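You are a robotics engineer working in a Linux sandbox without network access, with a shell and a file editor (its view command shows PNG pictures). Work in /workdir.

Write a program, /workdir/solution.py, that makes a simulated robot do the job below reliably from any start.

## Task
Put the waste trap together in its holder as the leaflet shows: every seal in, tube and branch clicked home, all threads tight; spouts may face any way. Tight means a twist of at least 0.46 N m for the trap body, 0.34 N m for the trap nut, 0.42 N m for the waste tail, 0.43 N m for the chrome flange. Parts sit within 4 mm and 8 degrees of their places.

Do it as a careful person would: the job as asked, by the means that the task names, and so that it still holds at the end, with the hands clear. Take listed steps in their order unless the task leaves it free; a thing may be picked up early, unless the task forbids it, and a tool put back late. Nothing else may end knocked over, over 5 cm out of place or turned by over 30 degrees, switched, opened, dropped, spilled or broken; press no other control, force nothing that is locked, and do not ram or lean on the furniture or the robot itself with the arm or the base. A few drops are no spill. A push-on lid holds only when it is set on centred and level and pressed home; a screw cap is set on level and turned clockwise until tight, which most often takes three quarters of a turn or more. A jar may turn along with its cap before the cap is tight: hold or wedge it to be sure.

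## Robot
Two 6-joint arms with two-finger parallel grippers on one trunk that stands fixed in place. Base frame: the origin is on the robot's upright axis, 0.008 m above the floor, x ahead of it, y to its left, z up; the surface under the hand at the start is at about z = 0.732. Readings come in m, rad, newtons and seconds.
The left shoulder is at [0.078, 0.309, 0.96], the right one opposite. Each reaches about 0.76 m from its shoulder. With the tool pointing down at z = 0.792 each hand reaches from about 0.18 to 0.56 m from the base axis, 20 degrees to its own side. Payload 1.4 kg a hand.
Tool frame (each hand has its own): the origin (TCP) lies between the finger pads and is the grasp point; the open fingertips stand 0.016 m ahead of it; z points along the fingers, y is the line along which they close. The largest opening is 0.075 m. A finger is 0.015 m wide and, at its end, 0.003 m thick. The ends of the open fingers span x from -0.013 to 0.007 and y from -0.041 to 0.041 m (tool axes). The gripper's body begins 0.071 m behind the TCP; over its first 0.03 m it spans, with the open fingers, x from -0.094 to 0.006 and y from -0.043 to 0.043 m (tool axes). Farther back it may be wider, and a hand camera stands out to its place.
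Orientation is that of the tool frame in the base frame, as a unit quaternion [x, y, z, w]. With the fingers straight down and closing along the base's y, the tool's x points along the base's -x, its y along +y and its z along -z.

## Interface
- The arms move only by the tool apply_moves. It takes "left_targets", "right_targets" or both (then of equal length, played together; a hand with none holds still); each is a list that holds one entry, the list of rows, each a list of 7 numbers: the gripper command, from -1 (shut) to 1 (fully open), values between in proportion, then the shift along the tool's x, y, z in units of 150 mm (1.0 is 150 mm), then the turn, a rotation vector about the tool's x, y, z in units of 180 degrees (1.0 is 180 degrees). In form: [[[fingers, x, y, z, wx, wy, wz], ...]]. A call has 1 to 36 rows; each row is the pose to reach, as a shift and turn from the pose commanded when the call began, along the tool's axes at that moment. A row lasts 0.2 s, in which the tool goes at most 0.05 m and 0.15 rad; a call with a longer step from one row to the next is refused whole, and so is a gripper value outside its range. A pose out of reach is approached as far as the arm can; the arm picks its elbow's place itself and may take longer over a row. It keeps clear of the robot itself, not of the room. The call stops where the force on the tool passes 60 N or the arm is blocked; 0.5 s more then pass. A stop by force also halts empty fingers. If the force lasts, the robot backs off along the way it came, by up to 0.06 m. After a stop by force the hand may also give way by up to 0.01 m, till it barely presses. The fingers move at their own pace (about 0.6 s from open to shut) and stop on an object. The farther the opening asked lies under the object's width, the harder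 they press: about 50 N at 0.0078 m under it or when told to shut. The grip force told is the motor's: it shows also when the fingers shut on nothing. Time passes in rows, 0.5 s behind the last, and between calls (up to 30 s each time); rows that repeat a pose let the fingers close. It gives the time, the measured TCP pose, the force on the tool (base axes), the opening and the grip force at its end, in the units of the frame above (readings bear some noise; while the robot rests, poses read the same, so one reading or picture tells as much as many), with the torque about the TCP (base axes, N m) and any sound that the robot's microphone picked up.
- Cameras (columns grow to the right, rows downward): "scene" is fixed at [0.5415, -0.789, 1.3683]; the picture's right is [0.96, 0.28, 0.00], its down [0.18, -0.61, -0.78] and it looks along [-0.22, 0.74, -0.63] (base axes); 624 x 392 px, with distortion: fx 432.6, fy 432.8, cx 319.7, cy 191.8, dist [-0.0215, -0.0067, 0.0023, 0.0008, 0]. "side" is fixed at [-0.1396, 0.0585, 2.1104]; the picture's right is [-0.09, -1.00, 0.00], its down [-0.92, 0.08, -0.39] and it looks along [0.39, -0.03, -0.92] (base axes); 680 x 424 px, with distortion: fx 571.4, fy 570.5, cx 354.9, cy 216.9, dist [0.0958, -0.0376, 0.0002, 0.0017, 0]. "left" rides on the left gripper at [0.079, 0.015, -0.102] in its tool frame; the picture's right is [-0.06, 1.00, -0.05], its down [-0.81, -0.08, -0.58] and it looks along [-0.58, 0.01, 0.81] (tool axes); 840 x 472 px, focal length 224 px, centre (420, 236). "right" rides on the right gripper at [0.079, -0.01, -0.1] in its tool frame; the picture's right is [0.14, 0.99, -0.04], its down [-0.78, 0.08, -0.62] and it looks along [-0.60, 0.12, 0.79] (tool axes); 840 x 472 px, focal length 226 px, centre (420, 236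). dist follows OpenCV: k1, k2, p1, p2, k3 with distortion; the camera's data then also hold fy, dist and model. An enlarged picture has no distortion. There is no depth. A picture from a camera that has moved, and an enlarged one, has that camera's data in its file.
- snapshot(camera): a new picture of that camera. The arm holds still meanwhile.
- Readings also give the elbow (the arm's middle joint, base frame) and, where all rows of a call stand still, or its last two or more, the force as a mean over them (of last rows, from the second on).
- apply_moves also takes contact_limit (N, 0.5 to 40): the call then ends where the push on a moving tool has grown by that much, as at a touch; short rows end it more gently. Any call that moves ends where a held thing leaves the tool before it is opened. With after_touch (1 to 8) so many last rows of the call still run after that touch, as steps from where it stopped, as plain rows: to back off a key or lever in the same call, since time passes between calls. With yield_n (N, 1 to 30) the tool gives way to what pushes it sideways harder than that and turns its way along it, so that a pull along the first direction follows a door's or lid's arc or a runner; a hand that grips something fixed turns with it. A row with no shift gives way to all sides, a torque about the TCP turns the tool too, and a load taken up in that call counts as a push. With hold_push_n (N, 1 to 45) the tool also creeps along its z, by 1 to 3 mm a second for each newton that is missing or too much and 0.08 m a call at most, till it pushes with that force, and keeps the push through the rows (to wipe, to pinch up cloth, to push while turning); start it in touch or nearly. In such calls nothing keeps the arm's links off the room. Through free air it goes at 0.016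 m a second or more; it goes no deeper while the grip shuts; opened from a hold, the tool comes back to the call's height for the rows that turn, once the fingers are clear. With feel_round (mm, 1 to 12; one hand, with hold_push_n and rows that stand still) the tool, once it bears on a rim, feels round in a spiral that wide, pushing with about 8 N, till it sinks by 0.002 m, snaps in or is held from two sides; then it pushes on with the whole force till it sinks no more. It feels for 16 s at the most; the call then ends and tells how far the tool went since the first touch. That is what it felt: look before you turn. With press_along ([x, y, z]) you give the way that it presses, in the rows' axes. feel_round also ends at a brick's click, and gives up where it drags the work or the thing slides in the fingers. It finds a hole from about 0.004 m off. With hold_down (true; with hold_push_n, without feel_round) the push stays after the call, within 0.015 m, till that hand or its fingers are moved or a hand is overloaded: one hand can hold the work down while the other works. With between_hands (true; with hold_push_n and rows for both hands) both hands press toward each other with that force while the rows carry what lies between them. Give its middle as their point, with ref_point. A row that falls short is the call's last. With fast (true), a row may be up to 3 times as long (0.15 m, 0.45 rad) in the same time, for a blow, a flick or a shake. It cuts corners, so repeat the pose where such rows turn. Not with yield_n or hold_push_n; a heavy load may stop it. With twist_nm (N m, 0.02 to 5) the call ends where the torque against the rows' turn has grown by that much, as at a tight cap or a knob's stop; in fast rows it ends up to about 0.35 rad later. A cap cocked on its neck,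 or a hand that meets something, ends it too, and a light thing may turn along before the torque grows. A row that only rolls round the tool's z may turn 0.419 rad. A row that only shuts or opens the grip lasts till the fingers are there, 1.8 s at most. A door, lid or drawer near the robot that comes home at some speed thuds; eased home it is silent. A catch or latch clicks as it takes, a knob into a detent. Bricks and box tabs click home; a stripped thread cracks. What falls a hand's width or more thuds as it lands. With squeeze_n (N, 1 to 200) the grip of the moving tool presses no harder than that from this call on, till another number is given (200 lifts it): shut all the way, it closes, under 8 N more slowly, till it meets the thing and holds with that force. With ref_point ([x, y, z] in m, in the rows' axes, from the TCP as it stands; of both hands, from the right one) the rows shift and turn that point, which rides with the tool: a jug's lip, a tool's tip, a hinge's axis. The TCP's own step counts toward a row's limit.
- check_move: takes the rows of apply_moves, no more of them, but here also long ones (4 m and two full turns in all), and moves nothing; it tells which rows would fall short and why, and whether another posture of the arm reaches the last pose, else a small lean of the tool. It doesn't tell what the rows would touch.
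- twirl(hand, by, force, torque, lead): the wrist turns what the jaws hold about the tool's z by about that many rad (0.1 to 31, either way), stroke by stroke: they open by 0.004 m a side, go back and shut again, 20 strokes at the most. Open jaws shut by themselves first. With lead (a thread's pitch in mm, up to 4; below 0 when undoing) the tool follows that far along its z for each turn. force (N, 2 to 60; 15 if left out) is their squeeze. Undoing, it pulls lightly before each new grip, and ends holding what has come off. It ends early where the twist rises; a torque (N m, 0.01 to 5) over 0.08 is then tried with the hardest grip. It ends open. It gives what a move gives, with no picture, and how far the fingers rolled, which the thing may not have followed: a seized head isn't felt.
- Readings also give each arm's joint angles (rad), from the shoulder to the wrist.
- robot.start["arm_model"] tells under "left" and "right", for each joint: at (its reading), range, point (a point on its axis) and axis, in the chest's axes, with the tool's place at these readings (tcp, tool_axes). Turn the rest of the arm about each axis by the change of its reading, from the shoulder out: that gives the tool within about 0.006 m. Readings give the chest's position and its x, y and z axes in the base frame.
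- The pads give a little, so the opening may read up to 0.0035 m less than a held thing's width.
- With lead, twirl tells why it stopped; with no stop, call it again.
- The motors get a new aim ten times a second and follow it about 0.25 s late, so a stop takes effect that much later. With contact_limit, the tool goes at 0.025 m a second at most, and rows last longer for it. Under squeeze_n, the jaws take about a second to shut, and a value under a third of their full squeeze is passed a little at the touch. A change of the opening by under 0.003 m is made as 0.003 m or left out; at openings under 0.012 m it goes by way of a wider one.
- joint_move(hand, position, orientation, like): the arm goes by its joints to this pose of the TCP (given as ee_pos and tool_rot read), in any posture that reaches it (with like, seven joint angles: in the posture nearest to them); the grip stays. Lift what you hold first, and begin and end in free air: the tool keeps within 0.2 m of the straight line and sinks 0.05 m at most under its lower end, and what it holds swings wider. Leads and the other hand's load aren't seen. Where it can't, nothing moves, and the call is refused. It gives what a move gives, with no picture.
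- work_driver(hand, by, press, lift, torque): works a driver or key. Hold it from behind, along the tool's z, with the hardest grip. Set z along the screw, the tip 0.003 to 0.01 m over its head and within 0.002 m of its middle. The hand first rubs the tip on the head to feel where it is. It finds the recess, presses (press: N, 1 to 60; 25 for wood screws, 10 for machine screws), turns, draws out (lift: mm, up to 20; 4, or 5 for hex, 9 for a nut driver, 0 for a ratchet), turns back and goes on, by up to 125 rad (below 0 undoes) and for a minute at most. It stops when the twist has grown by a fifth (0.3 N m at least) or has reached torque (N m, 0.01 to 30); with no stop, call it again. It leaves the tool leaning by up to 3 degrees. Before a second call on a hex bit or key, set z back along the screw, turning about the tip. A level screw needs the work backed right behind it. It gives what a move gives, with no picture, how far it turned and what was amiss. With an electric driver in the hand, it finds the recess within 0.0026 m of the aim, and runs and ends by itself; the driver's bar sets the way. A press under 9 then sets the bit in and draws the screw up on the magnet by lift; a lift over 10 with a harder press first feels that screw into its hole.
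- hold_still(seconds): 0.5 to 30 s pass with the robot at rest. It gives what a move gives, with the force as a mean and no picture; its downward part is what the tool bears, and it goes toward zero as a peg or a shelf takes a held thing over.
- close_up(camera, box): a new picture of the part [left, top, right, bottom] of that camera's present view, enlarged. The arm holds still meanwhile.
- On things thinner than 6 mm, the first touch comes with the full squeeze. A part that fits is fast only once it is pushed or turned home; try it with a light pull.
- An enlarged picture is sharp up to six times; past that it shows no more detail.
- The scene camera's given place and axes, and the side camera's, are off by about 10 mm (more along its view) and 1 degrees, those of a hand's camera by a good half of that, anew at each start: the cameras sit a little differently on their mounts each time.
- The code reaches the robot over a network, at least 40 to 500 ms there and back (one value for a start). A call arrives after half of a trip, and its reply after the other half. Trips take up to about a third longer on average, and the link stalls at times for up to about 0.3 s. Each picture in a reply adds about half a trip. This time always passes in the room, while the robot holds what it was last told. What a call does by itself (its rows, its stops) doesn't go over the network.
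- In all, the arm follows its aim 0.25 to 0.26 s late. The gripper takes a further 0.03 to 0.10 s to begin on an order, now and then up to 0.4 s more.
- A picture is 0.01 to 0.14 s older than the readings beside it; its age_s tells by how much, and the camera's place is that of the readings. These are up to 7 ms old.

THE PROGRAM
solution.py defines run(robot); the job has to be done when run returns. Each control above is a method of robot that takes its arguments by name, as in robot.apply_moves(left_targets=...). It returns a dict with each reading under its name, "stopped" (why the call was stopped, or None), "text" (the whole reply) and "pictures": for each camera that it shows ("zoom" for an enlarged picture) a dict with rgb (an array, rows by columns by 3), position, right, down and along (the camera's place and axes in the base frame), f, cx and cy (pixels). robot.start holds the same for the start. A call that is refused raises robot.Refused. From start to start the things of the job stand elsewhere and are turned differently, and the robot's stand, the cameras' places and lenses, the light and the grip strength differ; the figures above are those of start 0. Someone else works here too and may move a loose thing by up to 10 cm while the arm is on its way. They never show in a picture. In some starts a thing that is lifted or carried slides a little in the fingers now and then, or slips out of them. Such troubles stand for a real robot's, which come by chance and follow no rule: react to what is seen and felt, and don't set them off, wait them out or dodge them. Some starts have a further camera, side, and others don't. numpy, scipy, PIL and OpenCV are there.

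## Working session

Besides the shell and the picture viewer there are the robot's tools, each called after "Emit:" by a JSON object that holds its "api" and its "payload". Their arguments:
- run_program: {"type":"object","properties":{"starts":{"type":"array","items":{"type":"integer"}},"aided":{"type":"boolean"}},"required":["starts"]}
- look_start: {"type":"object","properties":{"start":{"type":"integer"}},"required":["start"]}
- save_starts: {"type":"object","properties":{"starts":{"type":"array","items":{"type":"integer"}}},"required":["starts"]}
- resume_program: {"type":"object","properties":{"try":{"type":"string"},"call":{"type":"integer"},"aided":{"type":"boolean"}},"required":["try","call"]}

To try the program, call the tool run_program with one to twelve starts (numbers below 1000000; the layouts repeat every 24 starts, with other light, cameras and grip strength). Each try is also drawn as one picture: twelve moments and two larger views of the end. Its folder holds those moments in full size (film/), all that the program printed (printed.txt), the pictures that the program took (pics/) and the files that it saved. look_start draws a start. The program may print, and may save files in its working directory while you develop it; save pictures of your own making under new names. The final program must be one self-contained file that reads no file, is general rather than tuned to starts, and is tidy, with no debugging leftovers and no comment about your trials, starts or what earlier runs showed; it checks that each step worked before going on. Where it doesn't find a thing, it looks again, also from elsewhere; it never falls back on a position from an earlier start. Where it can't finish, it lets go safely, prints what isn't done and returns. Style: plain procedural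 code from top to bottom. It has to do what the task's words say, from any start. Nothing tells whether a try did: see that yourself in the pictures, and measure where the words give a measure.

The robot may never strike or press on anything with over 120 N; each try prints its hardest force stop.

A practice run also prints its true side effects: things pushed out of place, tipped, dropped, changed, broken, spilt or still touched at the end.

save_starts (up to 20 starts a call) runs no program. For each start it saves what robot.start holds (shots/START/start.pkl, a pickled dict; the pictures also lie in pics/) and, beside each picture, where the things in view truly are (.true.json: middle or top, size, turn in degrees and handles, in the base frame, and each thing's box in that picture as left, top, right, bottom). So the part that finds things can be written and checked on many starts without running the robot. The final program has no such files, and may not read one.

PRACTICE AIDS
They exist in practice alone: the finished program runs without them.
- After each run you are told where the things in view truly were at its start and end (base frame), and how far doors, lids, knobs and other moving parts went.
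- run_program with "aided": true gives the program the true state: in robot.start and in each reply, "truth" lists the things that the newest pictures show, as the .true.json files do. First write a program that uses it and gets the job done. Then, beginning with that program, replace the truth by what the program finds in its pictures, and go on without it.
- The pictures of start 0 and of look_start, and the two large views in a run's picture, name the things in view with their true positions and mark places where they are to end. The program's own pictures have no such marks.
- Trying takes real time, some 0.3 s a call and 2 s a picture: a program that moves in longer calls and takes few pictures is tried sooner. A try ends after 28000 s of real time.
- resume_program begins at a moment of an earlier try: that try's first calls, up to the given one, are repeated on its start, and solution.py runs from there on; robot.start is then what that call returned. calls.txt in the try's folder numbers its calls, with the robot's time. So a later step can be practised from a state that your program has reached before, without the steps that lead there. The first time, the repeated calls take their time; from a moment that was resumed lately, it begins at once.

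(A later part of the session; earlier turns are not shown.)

View /workdir/dev/scenes0.png

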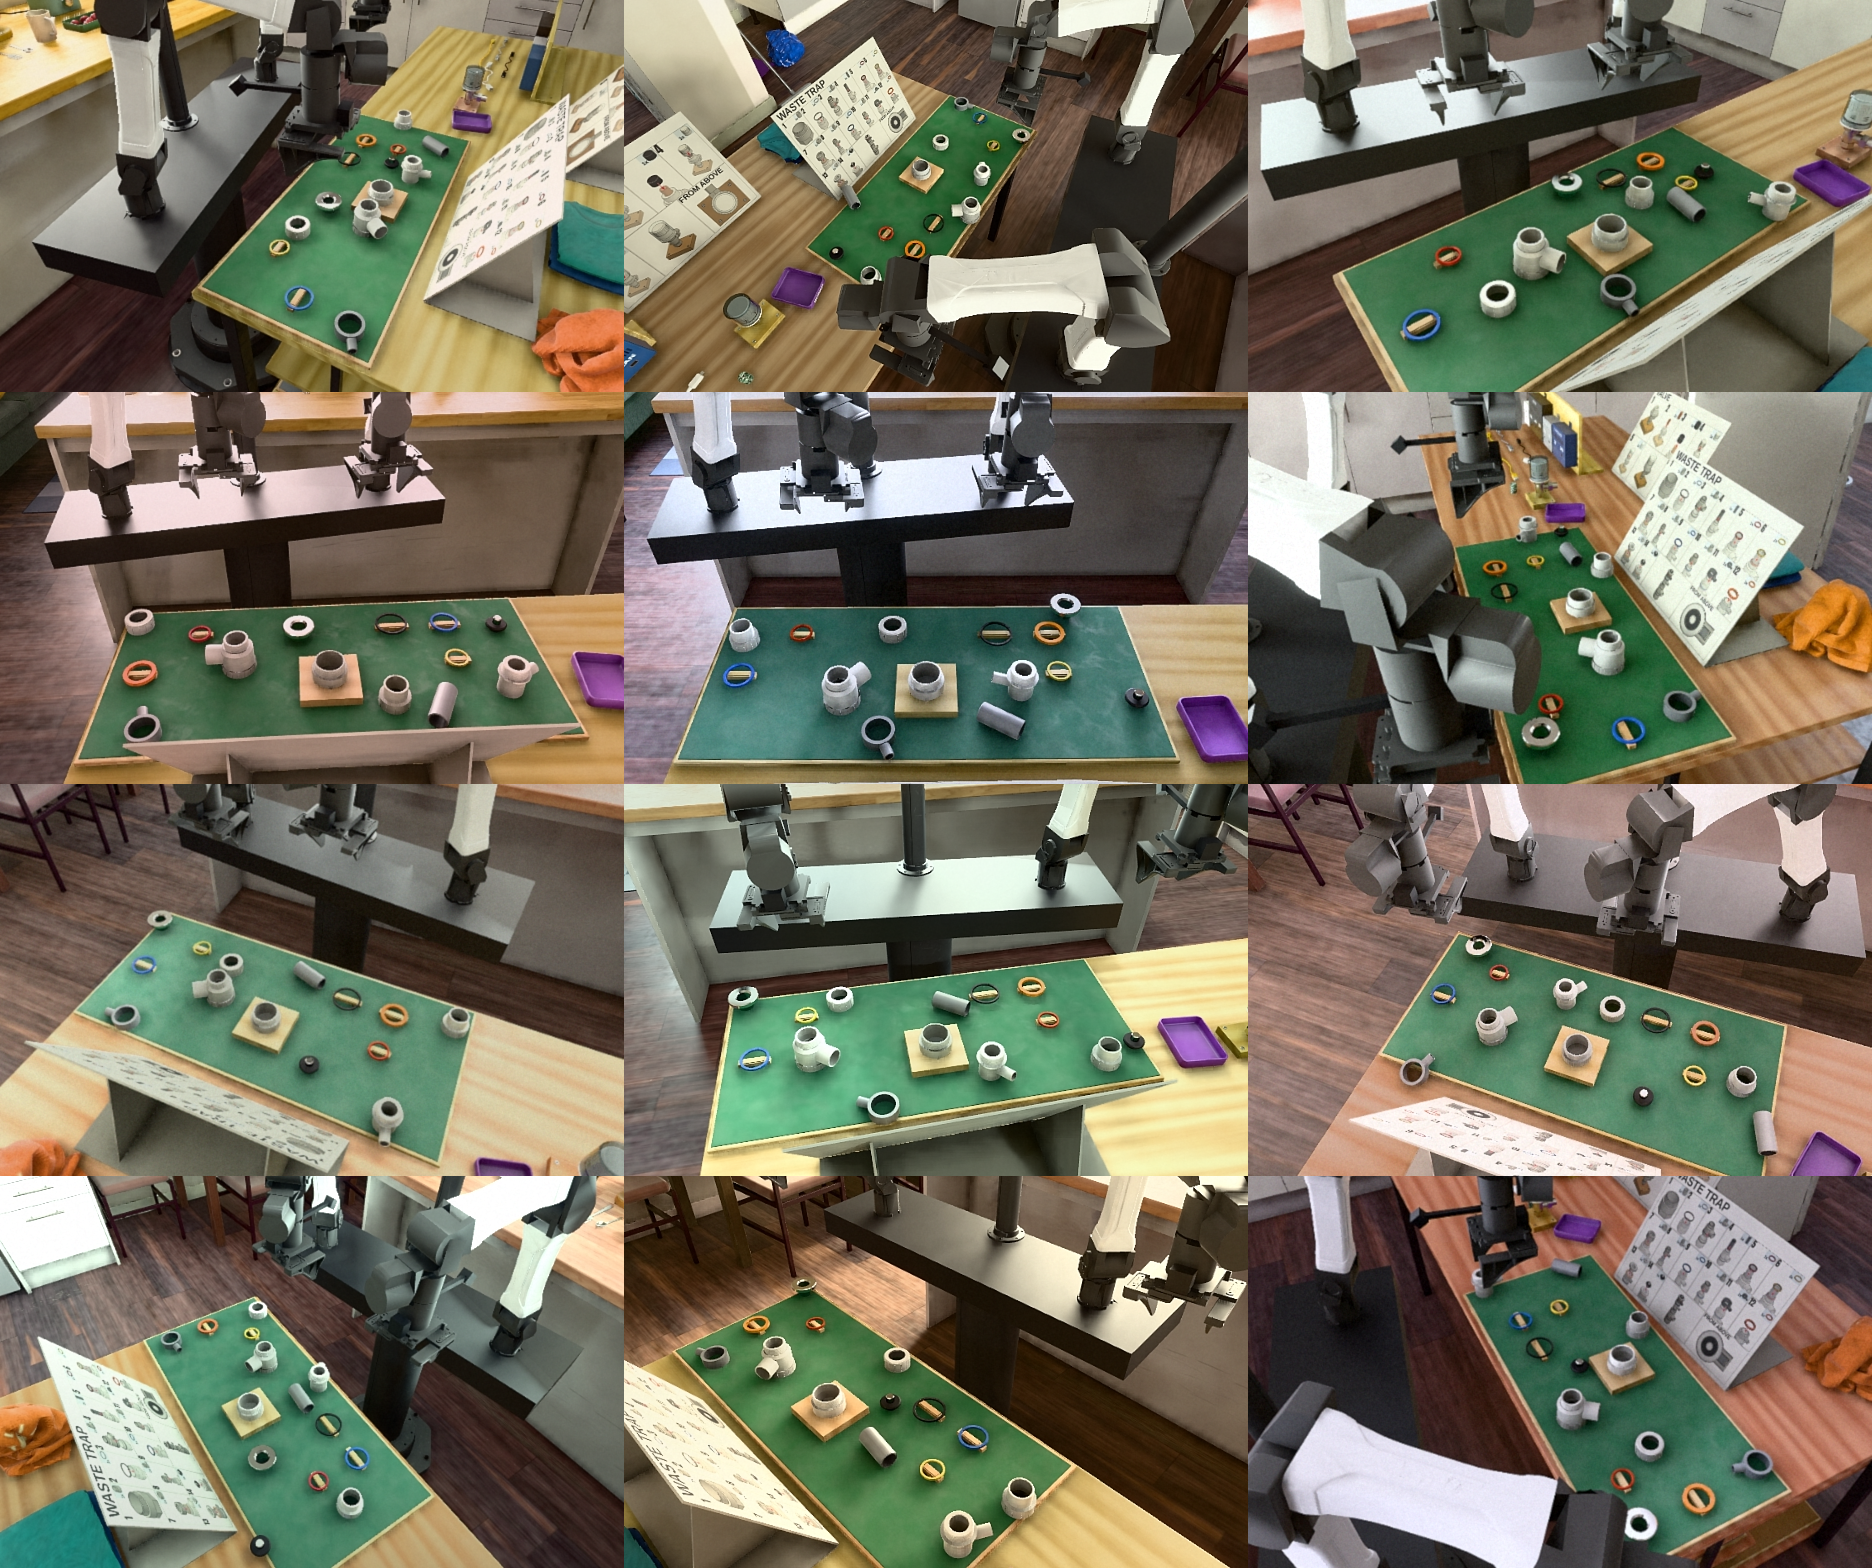

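```bash
cd /workdir && cat > dev/tab2.py <<'E'
import json,pickle,glob,os
import numpy as np
for s in range(24):
    th={}
    for f in glob.glob(f'shots/{s}/pics/*.true.json'):
        for t in json.load(open(f))['things']: th[t['name']]=t
    d=pickle.load(open(f'shots/{s}/start.pkl','rb'))
    b=th.get('green work board'); c=th.get('trap cup')
    print(s,len(d['pictures']),np.round(d['left_ee_pos'],2),np.round(d['right_ee_pos'],2),np.round(d['pictures']['scene']['position'],2),b and (b['centre'],b['yaw']), c and c['centre'], [ (n,t['tilt']) for n,t in th.items() if t['tilt'] and (n!='dip tube' or t['tilt']!=90)], len(th))
E
python3 dev/tab2.py
```

```text
0 4 [0.29 0.43 0.97] [ 0.33 -0.22  0.97] [ 0.54 -0.79  1.37] ([0.417, -0.021, 0.745], -101.0) [0.459, -0.029, 0.769] [] 16
1 4 [0.3  0.41 0.97] [ 0.32 -0.23  0.97] [0.24 0.54 1.62] ([0.535, -0.071, 0.749], -98.0) [0.577, -0.078, 0.773] [] 15
2 4 [0.3  0.14 0.97] [ 0.31 -0.12  0.97] [ 1.   -0.28  1.35] ([0.405, 0.049, 0.745], -77.0) [0.447, 0.058, 0.768] [('red pipe seal', 4)] 16
3 4 [0.33 0.21 0.99] [ 0.27 -0.06  0.99] [ 1.18 -0.07  1.41] ([0.533, 0.075, 0.762], -99.0) [0.575, 0.068, 0.786] [] 15
4 4 [0.31 0.24 0.97] [ 0.27 -0.06  0.97] [1.08 0.   1.45] ([0.484, 0.073, 0.747], -98.0) [0.526, 0.067, 0.77] [] 15
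5 4 [0.34 0.2  0.97] [ 0.28 -0.44  0.97] [ 0.38 -0.78  1.41] ([0.521, 0.086, 0.745], -83.0) [0.563, 0.091, 0.768] [] 15
6 4 [0.26 0.09 1.02] [ 0.29 -0.17  0.98] [0.96 0.4  1.52] ([0.487, 0.077, 0.758], -83.0) [0.529, 0.081, 0.781] [] 15
7 4 [0.29 0.42 1.  ] [ 0.33 -0.22  0.97] [ 1.03 -0.06  1.43] None None [] 16
8 4 [ 0.27 -0.01  0.98] [ 0.32 -0.36  1.01] [0.89 0.02 1.65] ([0.399, -0.083, 0.754], -98.0) [0.441, -0.088, 0.777] [('overflow collar', 19)] 15
9 4 [0.33 0.22 0.98] [ 0.32 -0.11  0.98] [0.87 0.48 1.54] ([0.538, -0.005, 0.758], -99.0) [0.58, -0.012, 0.781] [] 15
10 4 [0.23 0.5  1.01] [ 0.29 -0.42  0.98] [0.91 0.66 1.45] None None [] 13
11 4 [0.34 0.21 0.98] [ 0.28 -0.44  0.97] [ 0.26 -0.6   1.61] ([0.532, 0.072, 0.751], -81.0) [0.574, 0.079, 0.775] [('yellow slip ring', 4)] 15
12 4 [0.24 0.49 1.01] [ 0.28 -0.44  0.98] [ 0.25 -0.48  1.71] None None [('red pipe seal', 3)] 16
13 4 [0.29 0.42 0.97] [ 0.32 -0.24  0.97] [-0.07 -0.81  2.3 ] ([0.518, -0.034, 0.745], -86.0) None [] 16
14 4 [0.31 0.38 0.99] [ 0.27 -0.29  0.99] [0.24 0.46 1.69] ([0.466, -0.125, 0.763], -104.0) [0.507, -0.136, 0.787] [] 16
15 4 [0.25 0.47 1.02] [ 0.3  -0.15  0.97] [0.58 0.66 1.55] ([0.462, 0.029, 0.745], -94.0) [0.504, 0.026, 0.769] [] 16
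16 4 [0.33 0.21 0.98] [ 0.27 -0.05  0.98] [0.94 0.15 1.55] ([0.416, 0.057, 0.753], -89.0) [0.458, 0.058, 0.776] [] 16
17 4 [0.3  0.41 0.97] [ 0.33 -0.21  0.97] [ 1.1  -0.21  1.45] ([0.481, -0.027, 0.749], -104.0) [0.523, -0.038, 0.773] [] 15
18 4 [ 0.27 -0.    1.  ] [ 0.3  -0.25  0.98] [ 0.93 -0.9   1.6 ] ([0.413, -0.062, 0.751], -94.0) [0.455, -0.065, 0.775] [] 15
19 4 [0.28 0.43 0.98] [ 0.24 -0.49  1.  ] [0.12 0.44 1.7 ] None None [] 13
20 4 [0.3  0.26 1.03] [ 0.31 -0.38  0.98] [ 0.22 -0.49  1.67] ([0.485, 0.148, 0.756], -78.0) [0.526, 0.156, 0.78] [('overflow collar', 9)] 15
21 4 [0.28 0.18 1.02] [ 0.27 -0.45  0.98] [ 0.61 -0.55  1.65] ([0.49, 0.111, 0.755], -89.0) [0.533, 0.112, 0.778] [] 15
22 4 [0.33 0.21 0.98] [ 0.31 -0.11  0.98] [0.87 0.06 1.64] ([0.449, 0.064, 0.757], -84.0) [0.492, 0.068, 0.781] [] 15
23 4 [0.34 0.2  0.98] [ 0.28 -0.43  1.01] [-0.61  1.58  2.01] ([0.507, 0.064, 0.753], -94.0) [0.55, 0.062, 0.777] [] 15
```

```bash
cd /workdir && cat > solution.py <<'E'
import numpy as np, cv2
def run(robot):
    print([m for m in dir(robot) if not m.startswith('__')])
    def cu(cam, box, name):
        r = robot.close_up(camera=cam, box=box)
        p = r['pictures']['zoom']
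        print(name, p['rgb'].shape, {k: v for k, v in p.items() if k != 'rgb'})
        cv2.imwrite(name + '.png', p['rgb'][:, :, ::-1])
        return r
    r = cu('side', [295, 35, 480, 160], 'leaf')
    print(r['text'])
    cu('side', [300, 50, 395, 115], 'leaf_a')
    cu('side', [380, 50, 480, 115], 'leaf_b')
    cu('side', [300, 90, 395, 155], 'leaf_c')
    cu('side', [380, 90, 480, 155], 'leaf_d')
    cu('scene', [320, 160, 420, 245], 'p1')
    cu('scene', [340, 100, 460, 190], 'p2')
    cu('scene', [260, 185, 350, 260], 'p3')
    cu('scene', [275, 280, 375, 360], 'p4')
    cu('right', [370, 70, 530, 190], 'r1')
    cu('right', [420, 180, 580, 290], 'r2')
E
```

```text
(no output)
```

Emit:
{"api": "run_program", "payload": {"starts": [0], "aided": true}}

```text
start 0: the program ran to its end; ended at 3 s after 11 calls; force stops 0; side effects: none; picture: runs/003_start0/film.png
truly, at the start (base frame, m): black cup seal middle [0.354, 0.116, 0.753], turned -95.0 degrees; red pipe seal middle [0.469, 0.196, 0.753], turned -106.0 degrees; yellow slip ring middle [0.292, -0.231, 0.753], turned -83.0 degrees; blue washer middle [0.368, -0.338, 0.753], turned 91.0 degrees; overflow collar middle [0.471, -0.38, 0.753], turned -71.0 degrees; orange sink seal middle [0.379, 0.215, 0.754], turned -108.0 degrees; basin stopper middle [0.462, 0.126, 0.757], turned 157.0 degrees; trap body middle [0.453, -0.124, 0.775], turned -47.0 degrees; dip tube middle [0.563, 0.231, 0.759], turned -1.0 degrees; trap nut middle [0.309, -0.168, 0.755], turned -14.0 degrees; hose branch middle [0.526, 0.086, 0.771], turned -9.0 degrees; waste tail middle [0.463, 0.345, 0.764], turned -130.0 degrees; chrome flange middle [0.352, -0.079, 0.757], turned 10.0 degrees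; trap cup middle [0.459, -0.029, 0.769], turned -101.0 degrees; green work board middle [0.417, -0.021, 0.745], turned -101.0 degrees; numbered head middle [0.643, 0.528, 0.841], turned -101.0 degrees
truly, at the end (base frame, m): black cup seal middle [0.354, 0.116, 0.753], turned -95.0 degrees; red pipe seal middle [0.469, 0.196, 0.753], turned -106.0 degrees; yellow slip ring middle [0.292, -0.231, 0.753], turned -83.0 degrees; blue washer middle [0.368, -0.338, 0.753], turned 91.0 degrees; overflow collar middle [0.471, -0.38, 0.753], turned -71.0 degrees; orange sink seal middle [0.379, 0.215, 0.754], turned -108.0 degrees; basin stopper middle [0.462, 0.126, 0.757], turned 157.0 degrees; trap body middle [0.453, -0.124, 0.775], turned -47.0 degrees; dip tube middle [0.563, 0.231, 0.759], turned -1.0 degrees; trap nut middle [0.309, -0.168, 0.755], turned -14.0 degrees; hose branch middle [0.526, 0.086, 0.771], turned -9.0 degrees; waste tail middle [0.463, 0.345, 0.764], turned -130.0 degrees; chrome flange middle [0.352, -0.079, 0.757], turned 10.0 degrees; trap cup middle [0.459, -0.029, 0.769], turned -101.0 degrees; green work board middle [0.417, -0.021, 0.745], turned -101.0 degrees; numbered head middle [0.643, 0.528, 0.841], turned -101.0 degrees
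,  0.0585,  2.1104]), 'right': array([-0.0861, -0.9963,  0.    ]), 'down': array([-0.9181,  0.0794, -0.3884]), 'along': array([ 0.3869, -0.0334, -0.9215]), 'f': 3766.5, 'cx': 388.7, 'cy': 1093.5, 'age_s': 0.045}
leaf_b (423, 680, 3) {'position': array([-0.1396,  0.0585,  2.1104]), 'right': array([-0.0861, -0.9963,  0.    ]), 'down': array([-0.9181,  0.0794, -0.3884]), 'along': array([ 0.3869, -0.0334, -0.9215]), 'f': 3747.4, 'cx': -148.2, 'cy': 1087.4, 'age_s': 0.085}
leaf_c (423, 680, 3) {'position': array([-0.1396,  0.0585,  2.1104]), 'right': array([-0.0861, -0.9963,  0.    ]), 'down': array([-0.9181,  0.0794, -0.3884]), 'along': array([ 0.3869, -0.0334, -0.9215]), 'f': 3742.6, 'cx': 388.5, 'cy': 828.4, 'age_s': 0.047}
leaf_d (423, 680, 3) {'position': array([-0.1396,  0.0585,  2.1104]), 'right': array([-0.0861, -0.9963,  0.    ]), 'down': array([-0.9181,  0.0794, -0.3884]), 'along': array([ 0.3869, -0.0334, -0.9215]), 'f': 3728.5, 'cx': -146.8, 'cy': 825.3, 'age_s': 0.087}
p1 (388, 624, 3) {'position': array([ 0.5415, -0.789 ,  1.3683]), 'right': array([0.9599, 0.2805, 0.    ]), 'down': array([ 0.1772, -0.6066, -0.775 ]), 'along': array([-0.2174,  0.7439, -0.6319]), 'f': 1976.0, 'cx': 81.7, 'cy': 145.7, 'age_s': 0.073}
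p2 (388, 624, 3) {'position': array([ 0.5415, -0.789 ,  1.3683]), 'right': array([0.9599, 0.2805, 0.    ]), 'down': array([ 0.1772, -0.6066, -0.775 ]), 'along': array([-0.2174,  0.7439, -0.6319]), 'f': 1858.8, 'cx': -34.2, 'cy': 396.2, 'age_s': 0.046}
p3 (388, 624, 3) {'position': array([ 0.5415, -0.789 ,  1.3683]), 'right': array([0.9599, 0.2805, 0.    ]), 'down': array([ 0.1772, -0.6066, -0.775 ]), 'along': array([-0.2174,  0.7439, -0.6319]), 'f': 2240.9, 'cx': 388.1, 'cy': 35.1, 'age_s': 0.076}
p4 (388, 624, 3) {'position': array([ 0.5415, -0.789 ,  1.3683]), 'right': array([0.9599, 0.2805, 0.    ]), 'down': array([ 0.1772, -0.6066, -0.775 ]), 'along': array([-0.2174,  0.7439, -0.6319]), 'f': 2095.7, 'cx': 286.3, 'cy': -427.0, 'age_s': 0.048}
r1 (472, 840, 3) {'position': array([ 0.2504, -0.2261,  1.0699]), 'right': array([-0.1401,  0.9886,  0.0548]), 'down': array([0.7849, 0.0771, 0.6147]), 'along': array([ 0.6035,  0.1291, -0.7869]), 'f': 888.6, 'cx': 302.0, 'cy': 652.9, 'age_s': 0.019}
r2 (472, 840, 3) {'position': array([ 0.2504, -0.2261,  1.0699]), 'right': array([-0.1401,  0.9886,  0.0548]), 'down': array([0.7849, 0.0771, 0.6147]), 'along': array([ 0.6035,  0.1291, -0.7869]), 'f': 969.4, 'cx': 76.7, 'cy': 240.3, 'age_s': 0.026}
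```

```bash
cd /workdir && ls -R runs/003_start0 && cat runs/003_start0/printed.txt | head -50; cat runs/003_start0/calls.txt
```

```text
runs/003_start0:
calls.txt
film
film.png
leaf.png
leaf_a.png
leaf_b.png
leaf_c.png
leaf_d.png
p1.png
p2.png
p3.png
p4.png
pics
printed.txt
r1.png
r2.png
solution.py

runs/003_start0/film:
00_0s.png
01_0s.png
02_0s.png
03_0s.png
04_0s.png
05_0s.png
06_3s.png
07_3s.png
08_3s.png
09_3s.png
10_3s.png
11_3s.png

runs/003_start0/pics:
000_left.json
000_left.png
000_right.json
000_right.png
000_scene.json
000_scene.png
000_side.json
000_side.png
001_zoom.json
001_zoom.png
002_zoom.json
002_zoom.png
003_zoom.json
003_zoom.png
004_zoom.json
004_zoom.png
005_zoom.json
005_zoom.png
006_zoom.json
006_zoom.png
007_zoom.json
007_zoom.png
008_zoom.json
008_zoom.png
009_zoom.json
009_zoom.png
010_zoom.json
010_zoom.png
011_zoom.json
011_zoom.png
['Refused', '_answer', '_n', 'start']
leaf (423, 680, 3) {'position': array([-0.1396,  0.0585,  2.1104]), 'right': array([-0.0861, -0.9963,  0.    ]), 'down': array([-0.9181,  0.0794, -0.3884]), 'along': array([ 0.3869, -0.0334, -0.9215]), 'f': 1953.0, 'cx': 229.7, 'cy': 616.8, 'age_s': 0.082}
3.42 times; it has an f, cx and cy of its own
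leaf_a (423, 680, 3) {'position': array([-0.1396,  0.0585,  2.1104]), 'right': array([-0.0861, -0.9963,  0.    ]), 'down': array([-0.9181,  0.0794, -0.3884]), 'along': array([ 0.3869, -0.0334, -0.9215]), 'f': 3766.5, 'cx': 388.7, 'cy': 1093.5, 'age_s': 0.045}
leaf_b (423, 680, 3) {'position': array([-0.1396,  0.0585,  2.1104]), 'right': array([-0.0861, -0.9963,  0.    ]), 'down': array([-0.9181,  0.0794, -0.3884]), 'along': array([ 0.3869, -0.0334, -0.9215]), 'f': 3747.4, 'cx': -148.2, 'cy': 1087.4, 'age_s': 0.085}
leaf_c (423, 680, 3) {'position': array([-0.1396,  0.0585,  2.1104]), 'right': array([-0.0861, -0.9963,  0.    ]), 'down': array([-0.9181,  0.0794, -0.3884]), 'along': array([ 0.3869, -0.0334, -0.9215]), 'f': 3742.6, 'cx': 388.5, 'cy': 828.4, 'age_s': 0.047}
leaf_d (423, 680, 3) {'position': array([-0.1396,  0.0585,  2.1104]), 'right': array([-0.0861, -0.9963,  0.    ]), 'down': array([-0.9181,  0.0794, -0.3884]), 'along': array([ 0.3869, -0.0334, -0.9215]), 'f': 3728.5, 'cx': -146.8, 'cy': 825.3, 'age_s': 0.087}
p1 (388, 624, 3) {'position': array([ 0.5415, -0.789 ,  1.3683]), 'right': array([0.9599, 0.2805, 0.    ]), 'down': array([ 0.1772, -0.6066, -0.775 ]), 'along': array([-0.2174,  0.7439, -0.6319]), 'f': 1976.0, 'cx': 81.7, 'cy': 145.7, 'age_s': 0.073}
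p2 (388, 624, 3) {'position': array([ 0.5415, -0.789 ,  1.3683]), 'right': array([0.9599, 0.2805, 0.    ]), 'down': array([ 0.1772, -0.6066, -0.775 ]), 'along': array([-0.2174,  0.7439, -0.6319]), 'f': 1858.8, 'cx': -34.2, 'cy': 396.2, 'age_s': 0.046}
p3 (388, 624, 3) {'position': array([ 0.5415, -0.789 ,  1.3683]), 'right': array([0.9599, 0.2805, 0.    ]), 'down': array([ 0.1772, -0.6066, -0.775 ]), 'along': array([-0.2174,  0.7439, -0.6319]), 'f': 2240.9, 'cx': 388.1, 'cy': 35.1, 'age_s': 0.076}
p4 (388, 624, 3) {'position': array([ 0.5415, -0.789 ,  1.3683]), 'right': array([0.9599, 0.2805, 0.    ]), 'down': array([ 0.1772, -0.6066, -0.775 ]), 'along': array([-0.2174,  0.7439, -0.6319]), 'f': 2095.7, 'cx': 286.3, 'cy': -427.0, 'age_s': 0.048}
r1 (472, 840, 3) {'position': array([ 0.2504, -0.2261,  1.0699]), 'right': array([-0.1401,  0.9886,  0.0548]), 'down': array([0.7849, 0.0771, 0.6147]), 'along': array([ 0.6035,  0.1291, -0.7869]), 'f': 888.6, 'cx': 302.0, 'cy': 652.9, 'age_s': 0.019}
r2 (472, 840, 3) {'position': array([ 0.2504, -0.2261,  1.0699]), 'right': array([-0.1401,  0.9886,  0.0548]), 'down': array([0.7849, 0.0771, 0.6147]), 'along': array([ 0.6035,  0.1291, -0.7869]), 'f': 969.4, 'cx': 76.7, 'cy': 240.3, 'age_s': 0.026}
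1 0.1 s close_up
2 0.4 s close_up
3 0.6 s close_up
4 0.8 s close_up
5 1.1 s close_up
6 1.3 s close_up
7 1.5 s close_up
8 1.8 s close_up
9 2.0 s close_up
10 2.2 s close_up
11 2.5 s close_up
```

```bash
cd /workdir/runs/003_start0 && python3 -c "
import cv2,numpy as np
r=lambda n:cv2.imread(n+'.png')
cv2.imwrite('/workdir/dev/a.png',np.vstack([np.hstack([r('leaf_a'),r('leaf_b')]),np.hstack([r('leaf_c'),r('leaf_d')])]))
cv2.imwrite('/workdir/dev/b.png',np.vstack([np.hstack([r('p1'),r('p2')]),np.hstack([r('p3'),r('p4')])]))
cv2.imwrite('/workdir/dev/c.png',np.vstack([r('r1'),r('r2')]))
"
```

```text
(no output)
```

View /workdir/dev/a.png

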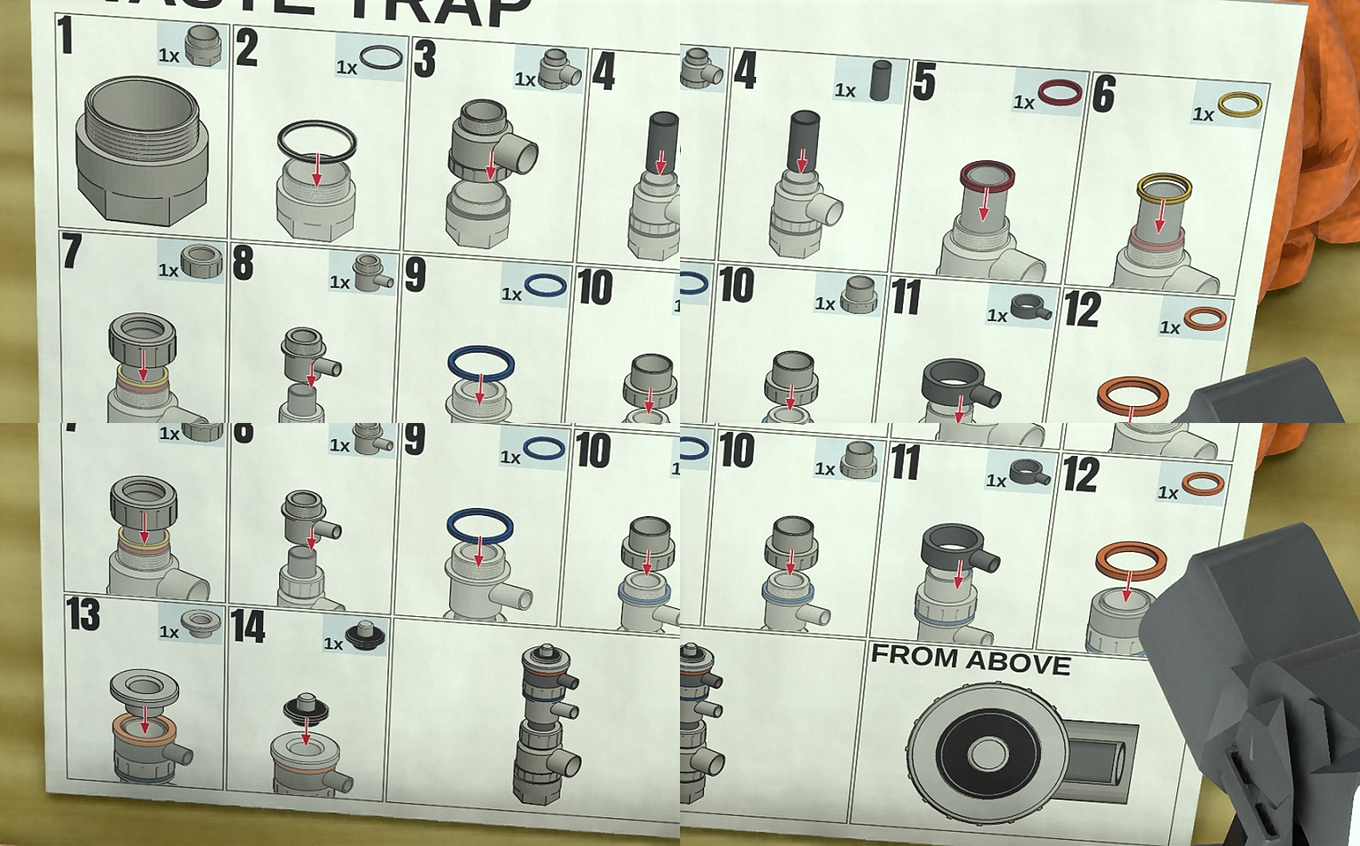

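View /workdir/dev/b.png

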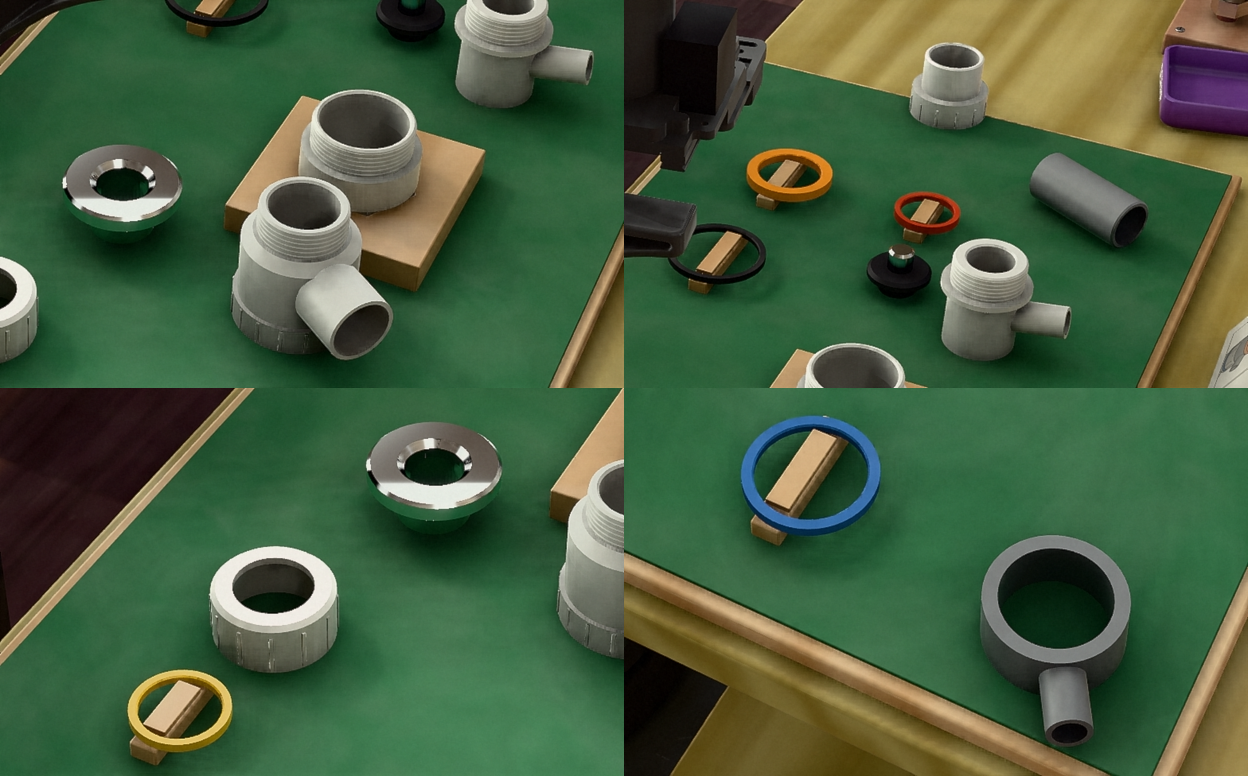

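View /workdir/dev/c.png

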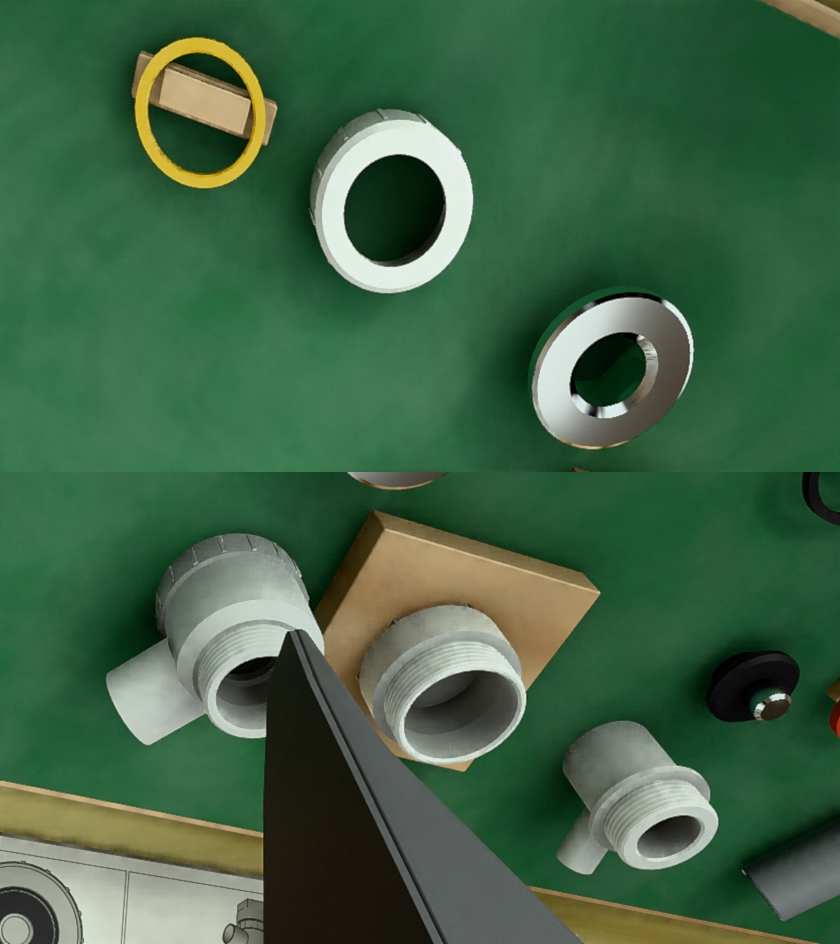

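Emit:
{"api": "save_starts", "payload": {"starts": [24,25,26,27,48,49,50,51]}}

```text
shots/24: start.pkl, pics/000_scene.true.json, pics/000_right.true.json, pics/000_left.true.json, pics/000_side.true.json
shots/25: start.pkl, pics/000_scene.true.json, pics/000_right.true.json, pics/000_left.true.json, pics/000_side.true.json
shots/26: start.pkl, pics/000_scene.true.json, pics/000_right.true.json, pics/000_left.true.json, pics/000_side.true.json
shots/27: start.pkl, pics/000_scene.true.json, pics/000_right.true.json, pics/000_left.true.json, pics/000_side.true.json
shots/48: start.pkl, pics/000_scene.true.json, pics/000_right.true.json, pics/000_left.true.json, pics/000_side.true.json
shots/49: start.pkl, pics/000_scene.true.json, pics/000_right.true.json, pics/000_left.true.json, pics/000_side.true.json
shots/50: start.pkl, pics/000_scene.true.json, pics/000_right.true.json, pics/000_left.true.json, pics/000_side.true.json
shots/51: start.pkl, pics/000_scene.true.json, pics/000_right.true.json, pics/000_left.true.json, pics/000_side.true.json
```

```bash
cd /workdir && cat > dev/truth.py <<'E'
import json,pickle,glob
import numpy as np
def truth(s):
    th={}
    for f in glob.glob(f'/workdir/shots/{s}/pics/*.true.json'):
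        for t in json.load(open(f))['things']: th[t['name']]=t
    return th
def start(s): return pickle.load(open(f'/workdir/shots/{s}/start.pkl','rb'))
NAMES=['trap cup','black cup seal','trap body','dip tube','red pipe seal','yellow slip ring','trap nut','hose branch','blue washer','waste tail','overflow collar','orange sink seal','chrome flange','basin stopper']
E
cat > dev/tab3.py <<'E'
from truth import *
print('   ',' '.join('%-9s'%n.split()[0 if n.split()[0] not in('trap',) else 1][:8] for n in NAMES))
for s in range(24):
    th=truth(s); row=[]
    for n in NAMES:
        if n not in th: row.append('   -     '); continue
        c=th[n]['centre']
        row.append('%2d/%2d    '%(100*np.hypot(c[0]-.06,c[1]-.3),100*np.hypot(c[0]-.06,c[1]+.3)))
    print('%2d '%s,' '.join(row))
for s in (0,24,48,1,25,49):
    th=truth(s); print(s,list(start(s)['pictures']),[(th[n]['centre'],th[n]['yaw']) for n in NAMES[:5] if n in th])
E
cd dev && python3 tab3.py
```

```text
    cup       black     body      dip       red       yellow    nut       hose      blue      waste     overflow  orange    chrome    basin    
 0  51/48     34/50     57/43     50/73     42/64     57/24     53/28     51/60     70/31     40/76     79/41     33/60     47/36     43/58    
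 1  64/56     46/54     45/45     69/77     53/68     68/35     73/52     56/37     81/44     48/75     89/53     43/62     70/28     60/82    
 2  45/52     27/50     53/44     36/63     58/32     30/64     61/45     42/78     70/42     32/55     56/58     21/58     33/42     28/68    
 3  56/63     41/65     58/49     61/80     56/38     51/78     62/29     59/88     42/73     59/73     76/55     69/43     46/51     45/83    
 4  52/59     36/62     58/51     56/72     53/34     46/75     42/45     49/70     66/39     62/30     63/61     37/71     32/72     54/88    
 5  54/63     36/61     62/56     52/80     60/42     43/75     43/52     45/85     73/51     58/80     79/62     34/68     64/38     54/90    
 6  51/60     34/58     57/52     37/50     41/72     58/39     52/43     54/86     71/47     29/75     76/61     31/67     69/34     51/71    
 7     -      30/47     63/39     37/43     34/61     60/27     53/26     49/59     72/37     43/73     64/53     25/56     70/22     40/77    
 8  54/43     36/44     66/35     46/73     63/22     41/57     42/36     49/30     76/31     38/64     83/48     31/53     68/17     50/56    
 9  60/59     44/59     57/44     48/53     53/73     62/36     64/28     43/46     43/68     51/78     82/53     75/43     61/70     69/87    
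10     -      39/63     63/54     51/71     57/38     47/76     39/48     54/89     37/71     44/85     77/57     70/45     64/29     44/60    
11  55/63     38/60     49/48     51/87     63/44     44/73     64/52     32/77     34/67     60/75     82/65     76/53     69/41     47/59    
12     -      30/62     36/51     44/90     55/42     38/76     48/50     24/72     68/50     26/80     74/62     28/70     61/37     51/82    
13     -      42/52     46/43     64/72     46/66     68/38     62/42     53/60     81/48     42/73     87/59     37/59     76/42     49/72    
14  62/47     44/47     67/40     52/51     68/26     51/61     52/27     60/60     80/35     39/63     84/43     41/56     71/22     62/74    
15  52/55     35/56     60/42     57/79     57/31     42/69     51/41     31/74     70/38     48/79     74/50     33/65     41/38     55/83    
16  46/53     29/54     56/41     40/43     36/68     54/30     42/36     35/78     26/64     28/75     58/55     67/36     60/20     33/49    
17  57/53     41/55     66/39     49/60     49/68     59/29     53/34     45/43     72/35     61/84     77/42     40/64     66/20     62/69    
18  53/45     35/45     59/39     45/72     63/24     40/59     70/19     47/34     75/34     46/63     73/48     31/54     64/30     54/61    
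19     -      42/57     65/46     47/51     50/70     60/31     45/39     61/84     73/38     53/67     78/48     41/66     65/24     65/78    
20  48/65     31/63     48/51     53/62     39/77     55/43     43/45     50/91     68/51     56/36     76/70     29/71     41/70     27/80    
21  50/62     35/63     59/49     49/89     54/39     43/77     42/40     30/76     67/45     38/51     77/56     33/71     58/32     56/80    
22  49/56     31/55     62/45     46/73     57/35     36/69     36/45     51/86     70/43     38/77     54/67     27/64     52/45     52/71    
23  54/60     37/61     42/45     32/78     57/37     46/75     51/44     58/56     37/70     60/78     78/51     70/43     65/28     51/67    
0 ['scene', 'right', 'left', 'side'] [([0.459, -0.029, 0.769], -101.0), ([0.354, 0.116, 0.753], -95.0), ([0.453, -0.124, 0.775], -47.0), ([0.563, 0.231, 0.759], -1.0), ([0.469, 0.196, 0.753], -106.0)]
24 ['scene', 'right', 'left', 'side'] [([0.459, -0.029, 0.769], -101.0), ([0.354, 0.116, 0.753], -95.0), ([0.453, -0.124, 0.775], -47.0), ([0.563, 0.231, 0.759], 17.0), ([0.288, -0.23, 0.753], -101.0)]
48 ['scene', 'right', 'left', 'side'] [([0.459, -0.029, 0.769], -101.0), ([0.354, 0.117, 0.753], -95.0), ([0.453, -0.124, 0.775], -47.0), ([0.563, 0.231, 0.759], -6.0), ([0.288, -0.23, 0.753], -101.0)]
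1 ['scene', 'right', 'left', 'side'] [([0.577, -0.078, 0.773], -98.0), ([0.468, 0.067, 0.757], -88.0), ([0.398, 0.0, 0.779], 30.0), ([0.725, 0.091, 0.763], -132.0), ([0.575, 0.152, 0.757], -90.0)]
25 ['scene', 'right', 'left', 'side'] [([0.577, -0.078, 0.773], -98.0), ([0.468, 0.067, 0.757], -88.0), ([0.398, 0.0, 0.779], 30.0), ([0.725, 0.091, 0.763], -133.0), ([0.575, 0.152, 0.757], -90.0)]
49 ['scene', 'right', 'left', 'side'] [([0.577, -0.078, 0.773], -98.0), ([0.468, 0.067, 0.757], -88.0), ([0.398, 0.0, 0.779], 30.0), ([0.725, 0.091, 0.763], 54.0), ([0.575, 0.152, 0.757], -90.0)]
```

```bash
cd /workdir && cat > dev/kin.py <<'E'
import numpy as np
from scipy.spatial.transform import Rotation as Rot
def rotv(v): return Rot.from_rotvec(v).as_matrix()
def vrot(R): return Rot.from_matrix(R).as_rotvec()
def Rz(a): c,s=np.cos(a),np.sin(a); return np.array([[c,-s,0],[s,c,0],[0,0,1.]])
def axrot(k,a):
    K=np.array([[0,-k[2],k[1]],[k[2],0,-k[0]],[-k[1],k[0],0]])
    return np.eye(3)+np.sin(a)*K+(1-np.cos(a))*(K@K)
IDX=[0,1,3,4,5,6]
class Arm:
    def __init__(s,start,side):
        m=start['arm_model'][side]; c=np.array(start['chest position'])
        s.at=np.array(m['at'])[IDX]; s.rng=np.array(m['range'])[IDX]
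        s.pt=np.array(m['point'])[IDX]+c; s.ax=np.array(m['axis'])[IDX]; s.ax/=np.linalg.norm(s.ax,axis=1)[:,None]
        s.p=np.array(m['tcp'])+c; s.R=Rot.from_matrix(np.array(m['tool_axes']).T).as_matrix()
    def fk(s,q,jac=False):
        R=np.eye(3); t=np.zeros(3); A=[];P=[]
        for i in range(6):
            A.append(R@s.ax[i]); P.append(R@s.pt[i]+t)
            Q=axrot(s.ax[i],q[i]-s.at[i]); t=t+R@(s.pt[i]-Q@s.pt[i]); R=R@Q
        p=R@s.p+t; R=R@s.R
        if not jac: return p,R
        A=np.array(A);P=np.array(P)
        return p,R,np.vstack([np.cross(A,p-P).T,A.T]),P
    def ik(s,p,R,q0=None):
        q=s.at.copy() if q0 is None else np.array(q0,float)
        for it in range(60):
            pp,RR,J,_=s.fk(q,True); e=np.r_[p-pp,.2*vrot(R@RR.T)]; J[3:]*=.2
            if np.linalg.norm(e)<1e-5: break
            d=np.linalg.solve(J.T@J+1e-5*np.eye(6),J.T@e); d*=min(1,.4/np.abs(d).max())
            q=np.clip(q+d,s.rng[:,0],s.rng[:,1])
        return q,np.linalg.norm(e)
def tool(az,th):
    c,s=np.cos(th),np.sin(th)
    return Rz(az)@np.array([[-c,0,s],[0,1,0],[-s,0,-c]])
E
cat > dev/r1.py <<'E'
from kin import *; from truth import *
np.set_printoptions(precision=4,suppress=True,linewidth=150)
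for s in (0,1,2):
  st=start(s)
  for side in('left','right'):
    a=Arm(st,side)
    q=np.array([0,0,np.pi/2,0,np.pi/2,0])
    p,R,J,P=a.fk(q,True); print(s,side,p,R.ravel()); 
    if s==0: print(P, J[3:].T)
E
cd dev && python3 r1.py
```

```text
0 left [0.5654 0.2999 1.2401] [ 0.0002  0.      1.      0.0001  1.     -0.     -1.      0.0001  0.0002]
[[0.06   0.2999 0.9191]
 [0.08   0.2998 0.96  ]
 [0.0799 0.2999 1.224 ]
 [0.325  0.2999 1.284 ]
 [0.399  0.2999 1.3235]
 [0.4343 0.2999 1.284 ]] [[ 0.      0.     -1.    ]
 [-0.0001  1.      0.    ]
 [-0.0001  1.     -0.    ]
 [-0.0001  1.      0.    ]
 [-0.0001 -0.      1.    ]
 [-1.      0.     -0.0002]]
0 right [ 0.5652 -0.3001  1.24  ] [-0.  0.  1.  0.  1. -0. -1.  0. -0.]
[[ 0.06   -0.3001  0.9191]
 [ 0.08   -0.3001  0.96  ]
 [ 0.08   -0.3001  1.224 ]
 [ 0.325  -0.3     1.284 ]
 [ 0.399  -0.3001  1.3235]
 [ 0.4343 -0.3001  1.2841]] [[ 0.      0.      1.    ]
 [-0.      1.      0.    ]
 [-0.      1.     -0.    ]
 [-0.      1.      0.    ]
 [-0.0001 -0.     -1.    ]
 [ 1.     -0.      0.    ]]
1 left [0.5655 0.3001 1.2399] [-0.0001 -0.      1.     -0.      1.      0.     -1.     -0.     -0.0001]
1 right [ 0.5654 -0.3     1.2399] [-0.0001 -0.      1.     -0.0001  1.      0.     -1.     -0.0001 -0.0001]
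2 left [0.5655 0.2998 1.2401] [ 0.      0.0001  1.     -0.0001  1.     -0.0001 -1.     -0.0001  0.    ]
2 right [ 0.5655 -0.3002  1.2401] [-0.0002  0.0001  1.      0.0001  1.     -0.0001 -1.      0.0001 -0.0002]
```

```bash
cd /workdir && cat > dev/base0.py <<'E'
import numpy as np, cv2, pickle, time
from scipy.spatial.transform import Rotation as Rot
np.set_printoptions(precision=4,suppress=True,linewidth=170)
def rotv(v): return Rot.from_rotvec(v).as_matrix()
def vrot(R): return Rot.from_matrix(R).as_rotvec()
def Rz(a): c,s=np.cos(a),np.sin(a); return np.array([[c,-s,0],[s,c,0],[0,0,1.]])
def tool(az,th):
    c,s=np.cos(th),np.sin(th)
    return Rz(az)@np.array([[-c,0,s],[0,1,0],[-s,0,-c]])
D=np.radians
S={}
LOG=[]
def init(robot):
    S['robot']=robot; S['r']=robot.start
    for h in('left','right'):
        p,R=meas(h); S[h]=dict(p=p,R=R,g=2*robot.start[h+'_finger_gap']/.075-1)
        S[h]['g']=min(1,S[h]['g'])
def meas(h):
    r=S['r']; return np.array(r[h+'_ee_pos']),Rot.from_quat(r[h+'_tool_rot']).as_matrix()
def call(name,**k):
    r=getattr(S['robot'],name)(**k)
    if 'left_ee_pos' in r: S['r']=r
    return r
def move(h,p=None,R=None,g=None,step=.04,rs=.13,hold=0,**k):
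    c=S[h]; p=c['p'] if p is None else np.array(p,float); R=c['R'] if R is None else R; g=c['g'] if g is None else g
    d=c['R'].T@(p-c['p']); w=vrot(c['R'].T@R)
    n=max(1,int(np.ceil(max(np.linalg.norm(d)/step,np.linalg.norm(w)/rs))))
    rows=[[g,*(d*min(1,i/n)/.15),*(w*min(1,i/n)/np.pi)] for i in range(1,n+1+hold)]
    r=call('apply_moves',**{h+'_targets':[[[float(x) for x in row] for row in rows]]},**k)
    c.update(p=p,R=R,g=g)
    return r
def jmove(h,p,R,**k):
    r=call('joint_move',hand=h,position=[float(x) for x in p],orientation=[float(x) for x in Rot.from_matrix(R).as_quat()],**k)
    S[h].update(p=np.array(p,float),R=R); return r
def rep(h,tag=''):
    p,R=meas(h); c=S[h]; r=S['r']
    print(tag,h,'t',r['time_s'],'p',p,'dp',np.round((p-c['p'])*1000,1),'dr',np.round(np.degrees(vrot(R@c['R'].T)),2),'F',r[h+'_ft_force'],'T',r[h+'_ft_torque'],'gap',r[h+'_finger_gap'],r[h+'_gripper_force'],'stop',r['stopped'])
def proj(cam,P):
    d=np.array(P)-cam['position']; z=d@cam['along']
    return np.stack([cam['f']*(d@cam['right'])/z+cam['cx'],cam['f']*(d@cam['down'])/z+cam['cy']],-1)
def save(name,pic): cv2.imwrite(name+'.png',pic['rgb'][:,:,::-1])
def zoom(camname,cam,P,halfw,name=None):
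    u=proj(cam,P); H,W=cam['rgb'].shape[:2]; hw=halfw; hh=hw*H/W
    u=np.clip(u,[hw,hh],[W-hw,H-hh])
    r=call('close_up',camera=camname,box=[int(u[0]-hw),int(u[1]-hh),int(u[0]+hw),int(u[1]+hh)])
    if name: save(name,r['pictures']['zoom'])
    return r
E
cat > dev/e1.py <<'E'
def run(robot):
    init(robot)
    sc=robot.start['pictures']['scene']
    r=move('right',S['right']['p']+[0,0,.02]); print(r['text']); print(list(r), list(r['pictures']))
    rep('right')
    p=np.array([.40,-.30,.93])
    for i,(az,th) in enumerate([(0,0),(-90,0),(70,0),(0,40)]):
        r=jmove('right',p,tool(D(az),D(th))); rep('right','jm')
        if i==0: print(r['text'])
        zoom('scene',sc,p+[-.03,0,.06],150,f'g{i}')
        for k in range(3):
            q,R=meas('right'); c=S['right']
            r=move('right',c['p']+p-q,tool(D(az),D(th))@R.T@c['R']); q,R=meas('right')
            print('   err',np.round((q-p)*1000,1),np.round(np.degrees(vrot(R@tool(D(az),D(th)).T)),2),r['time_s'],r['right_ft_force'])
    for i,g in enumerate([1,0,-1]):
        r=move('right',g=g,hold=4); rep('right')
        r=call('snapshot',camera='right'); save(f'h{i}',r['pictures']['right'])
        if i==0: print(r['text'],list(r))
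E
cat dev/base0.py dev/e1.py > solution.py
```

```text
(no output)
```

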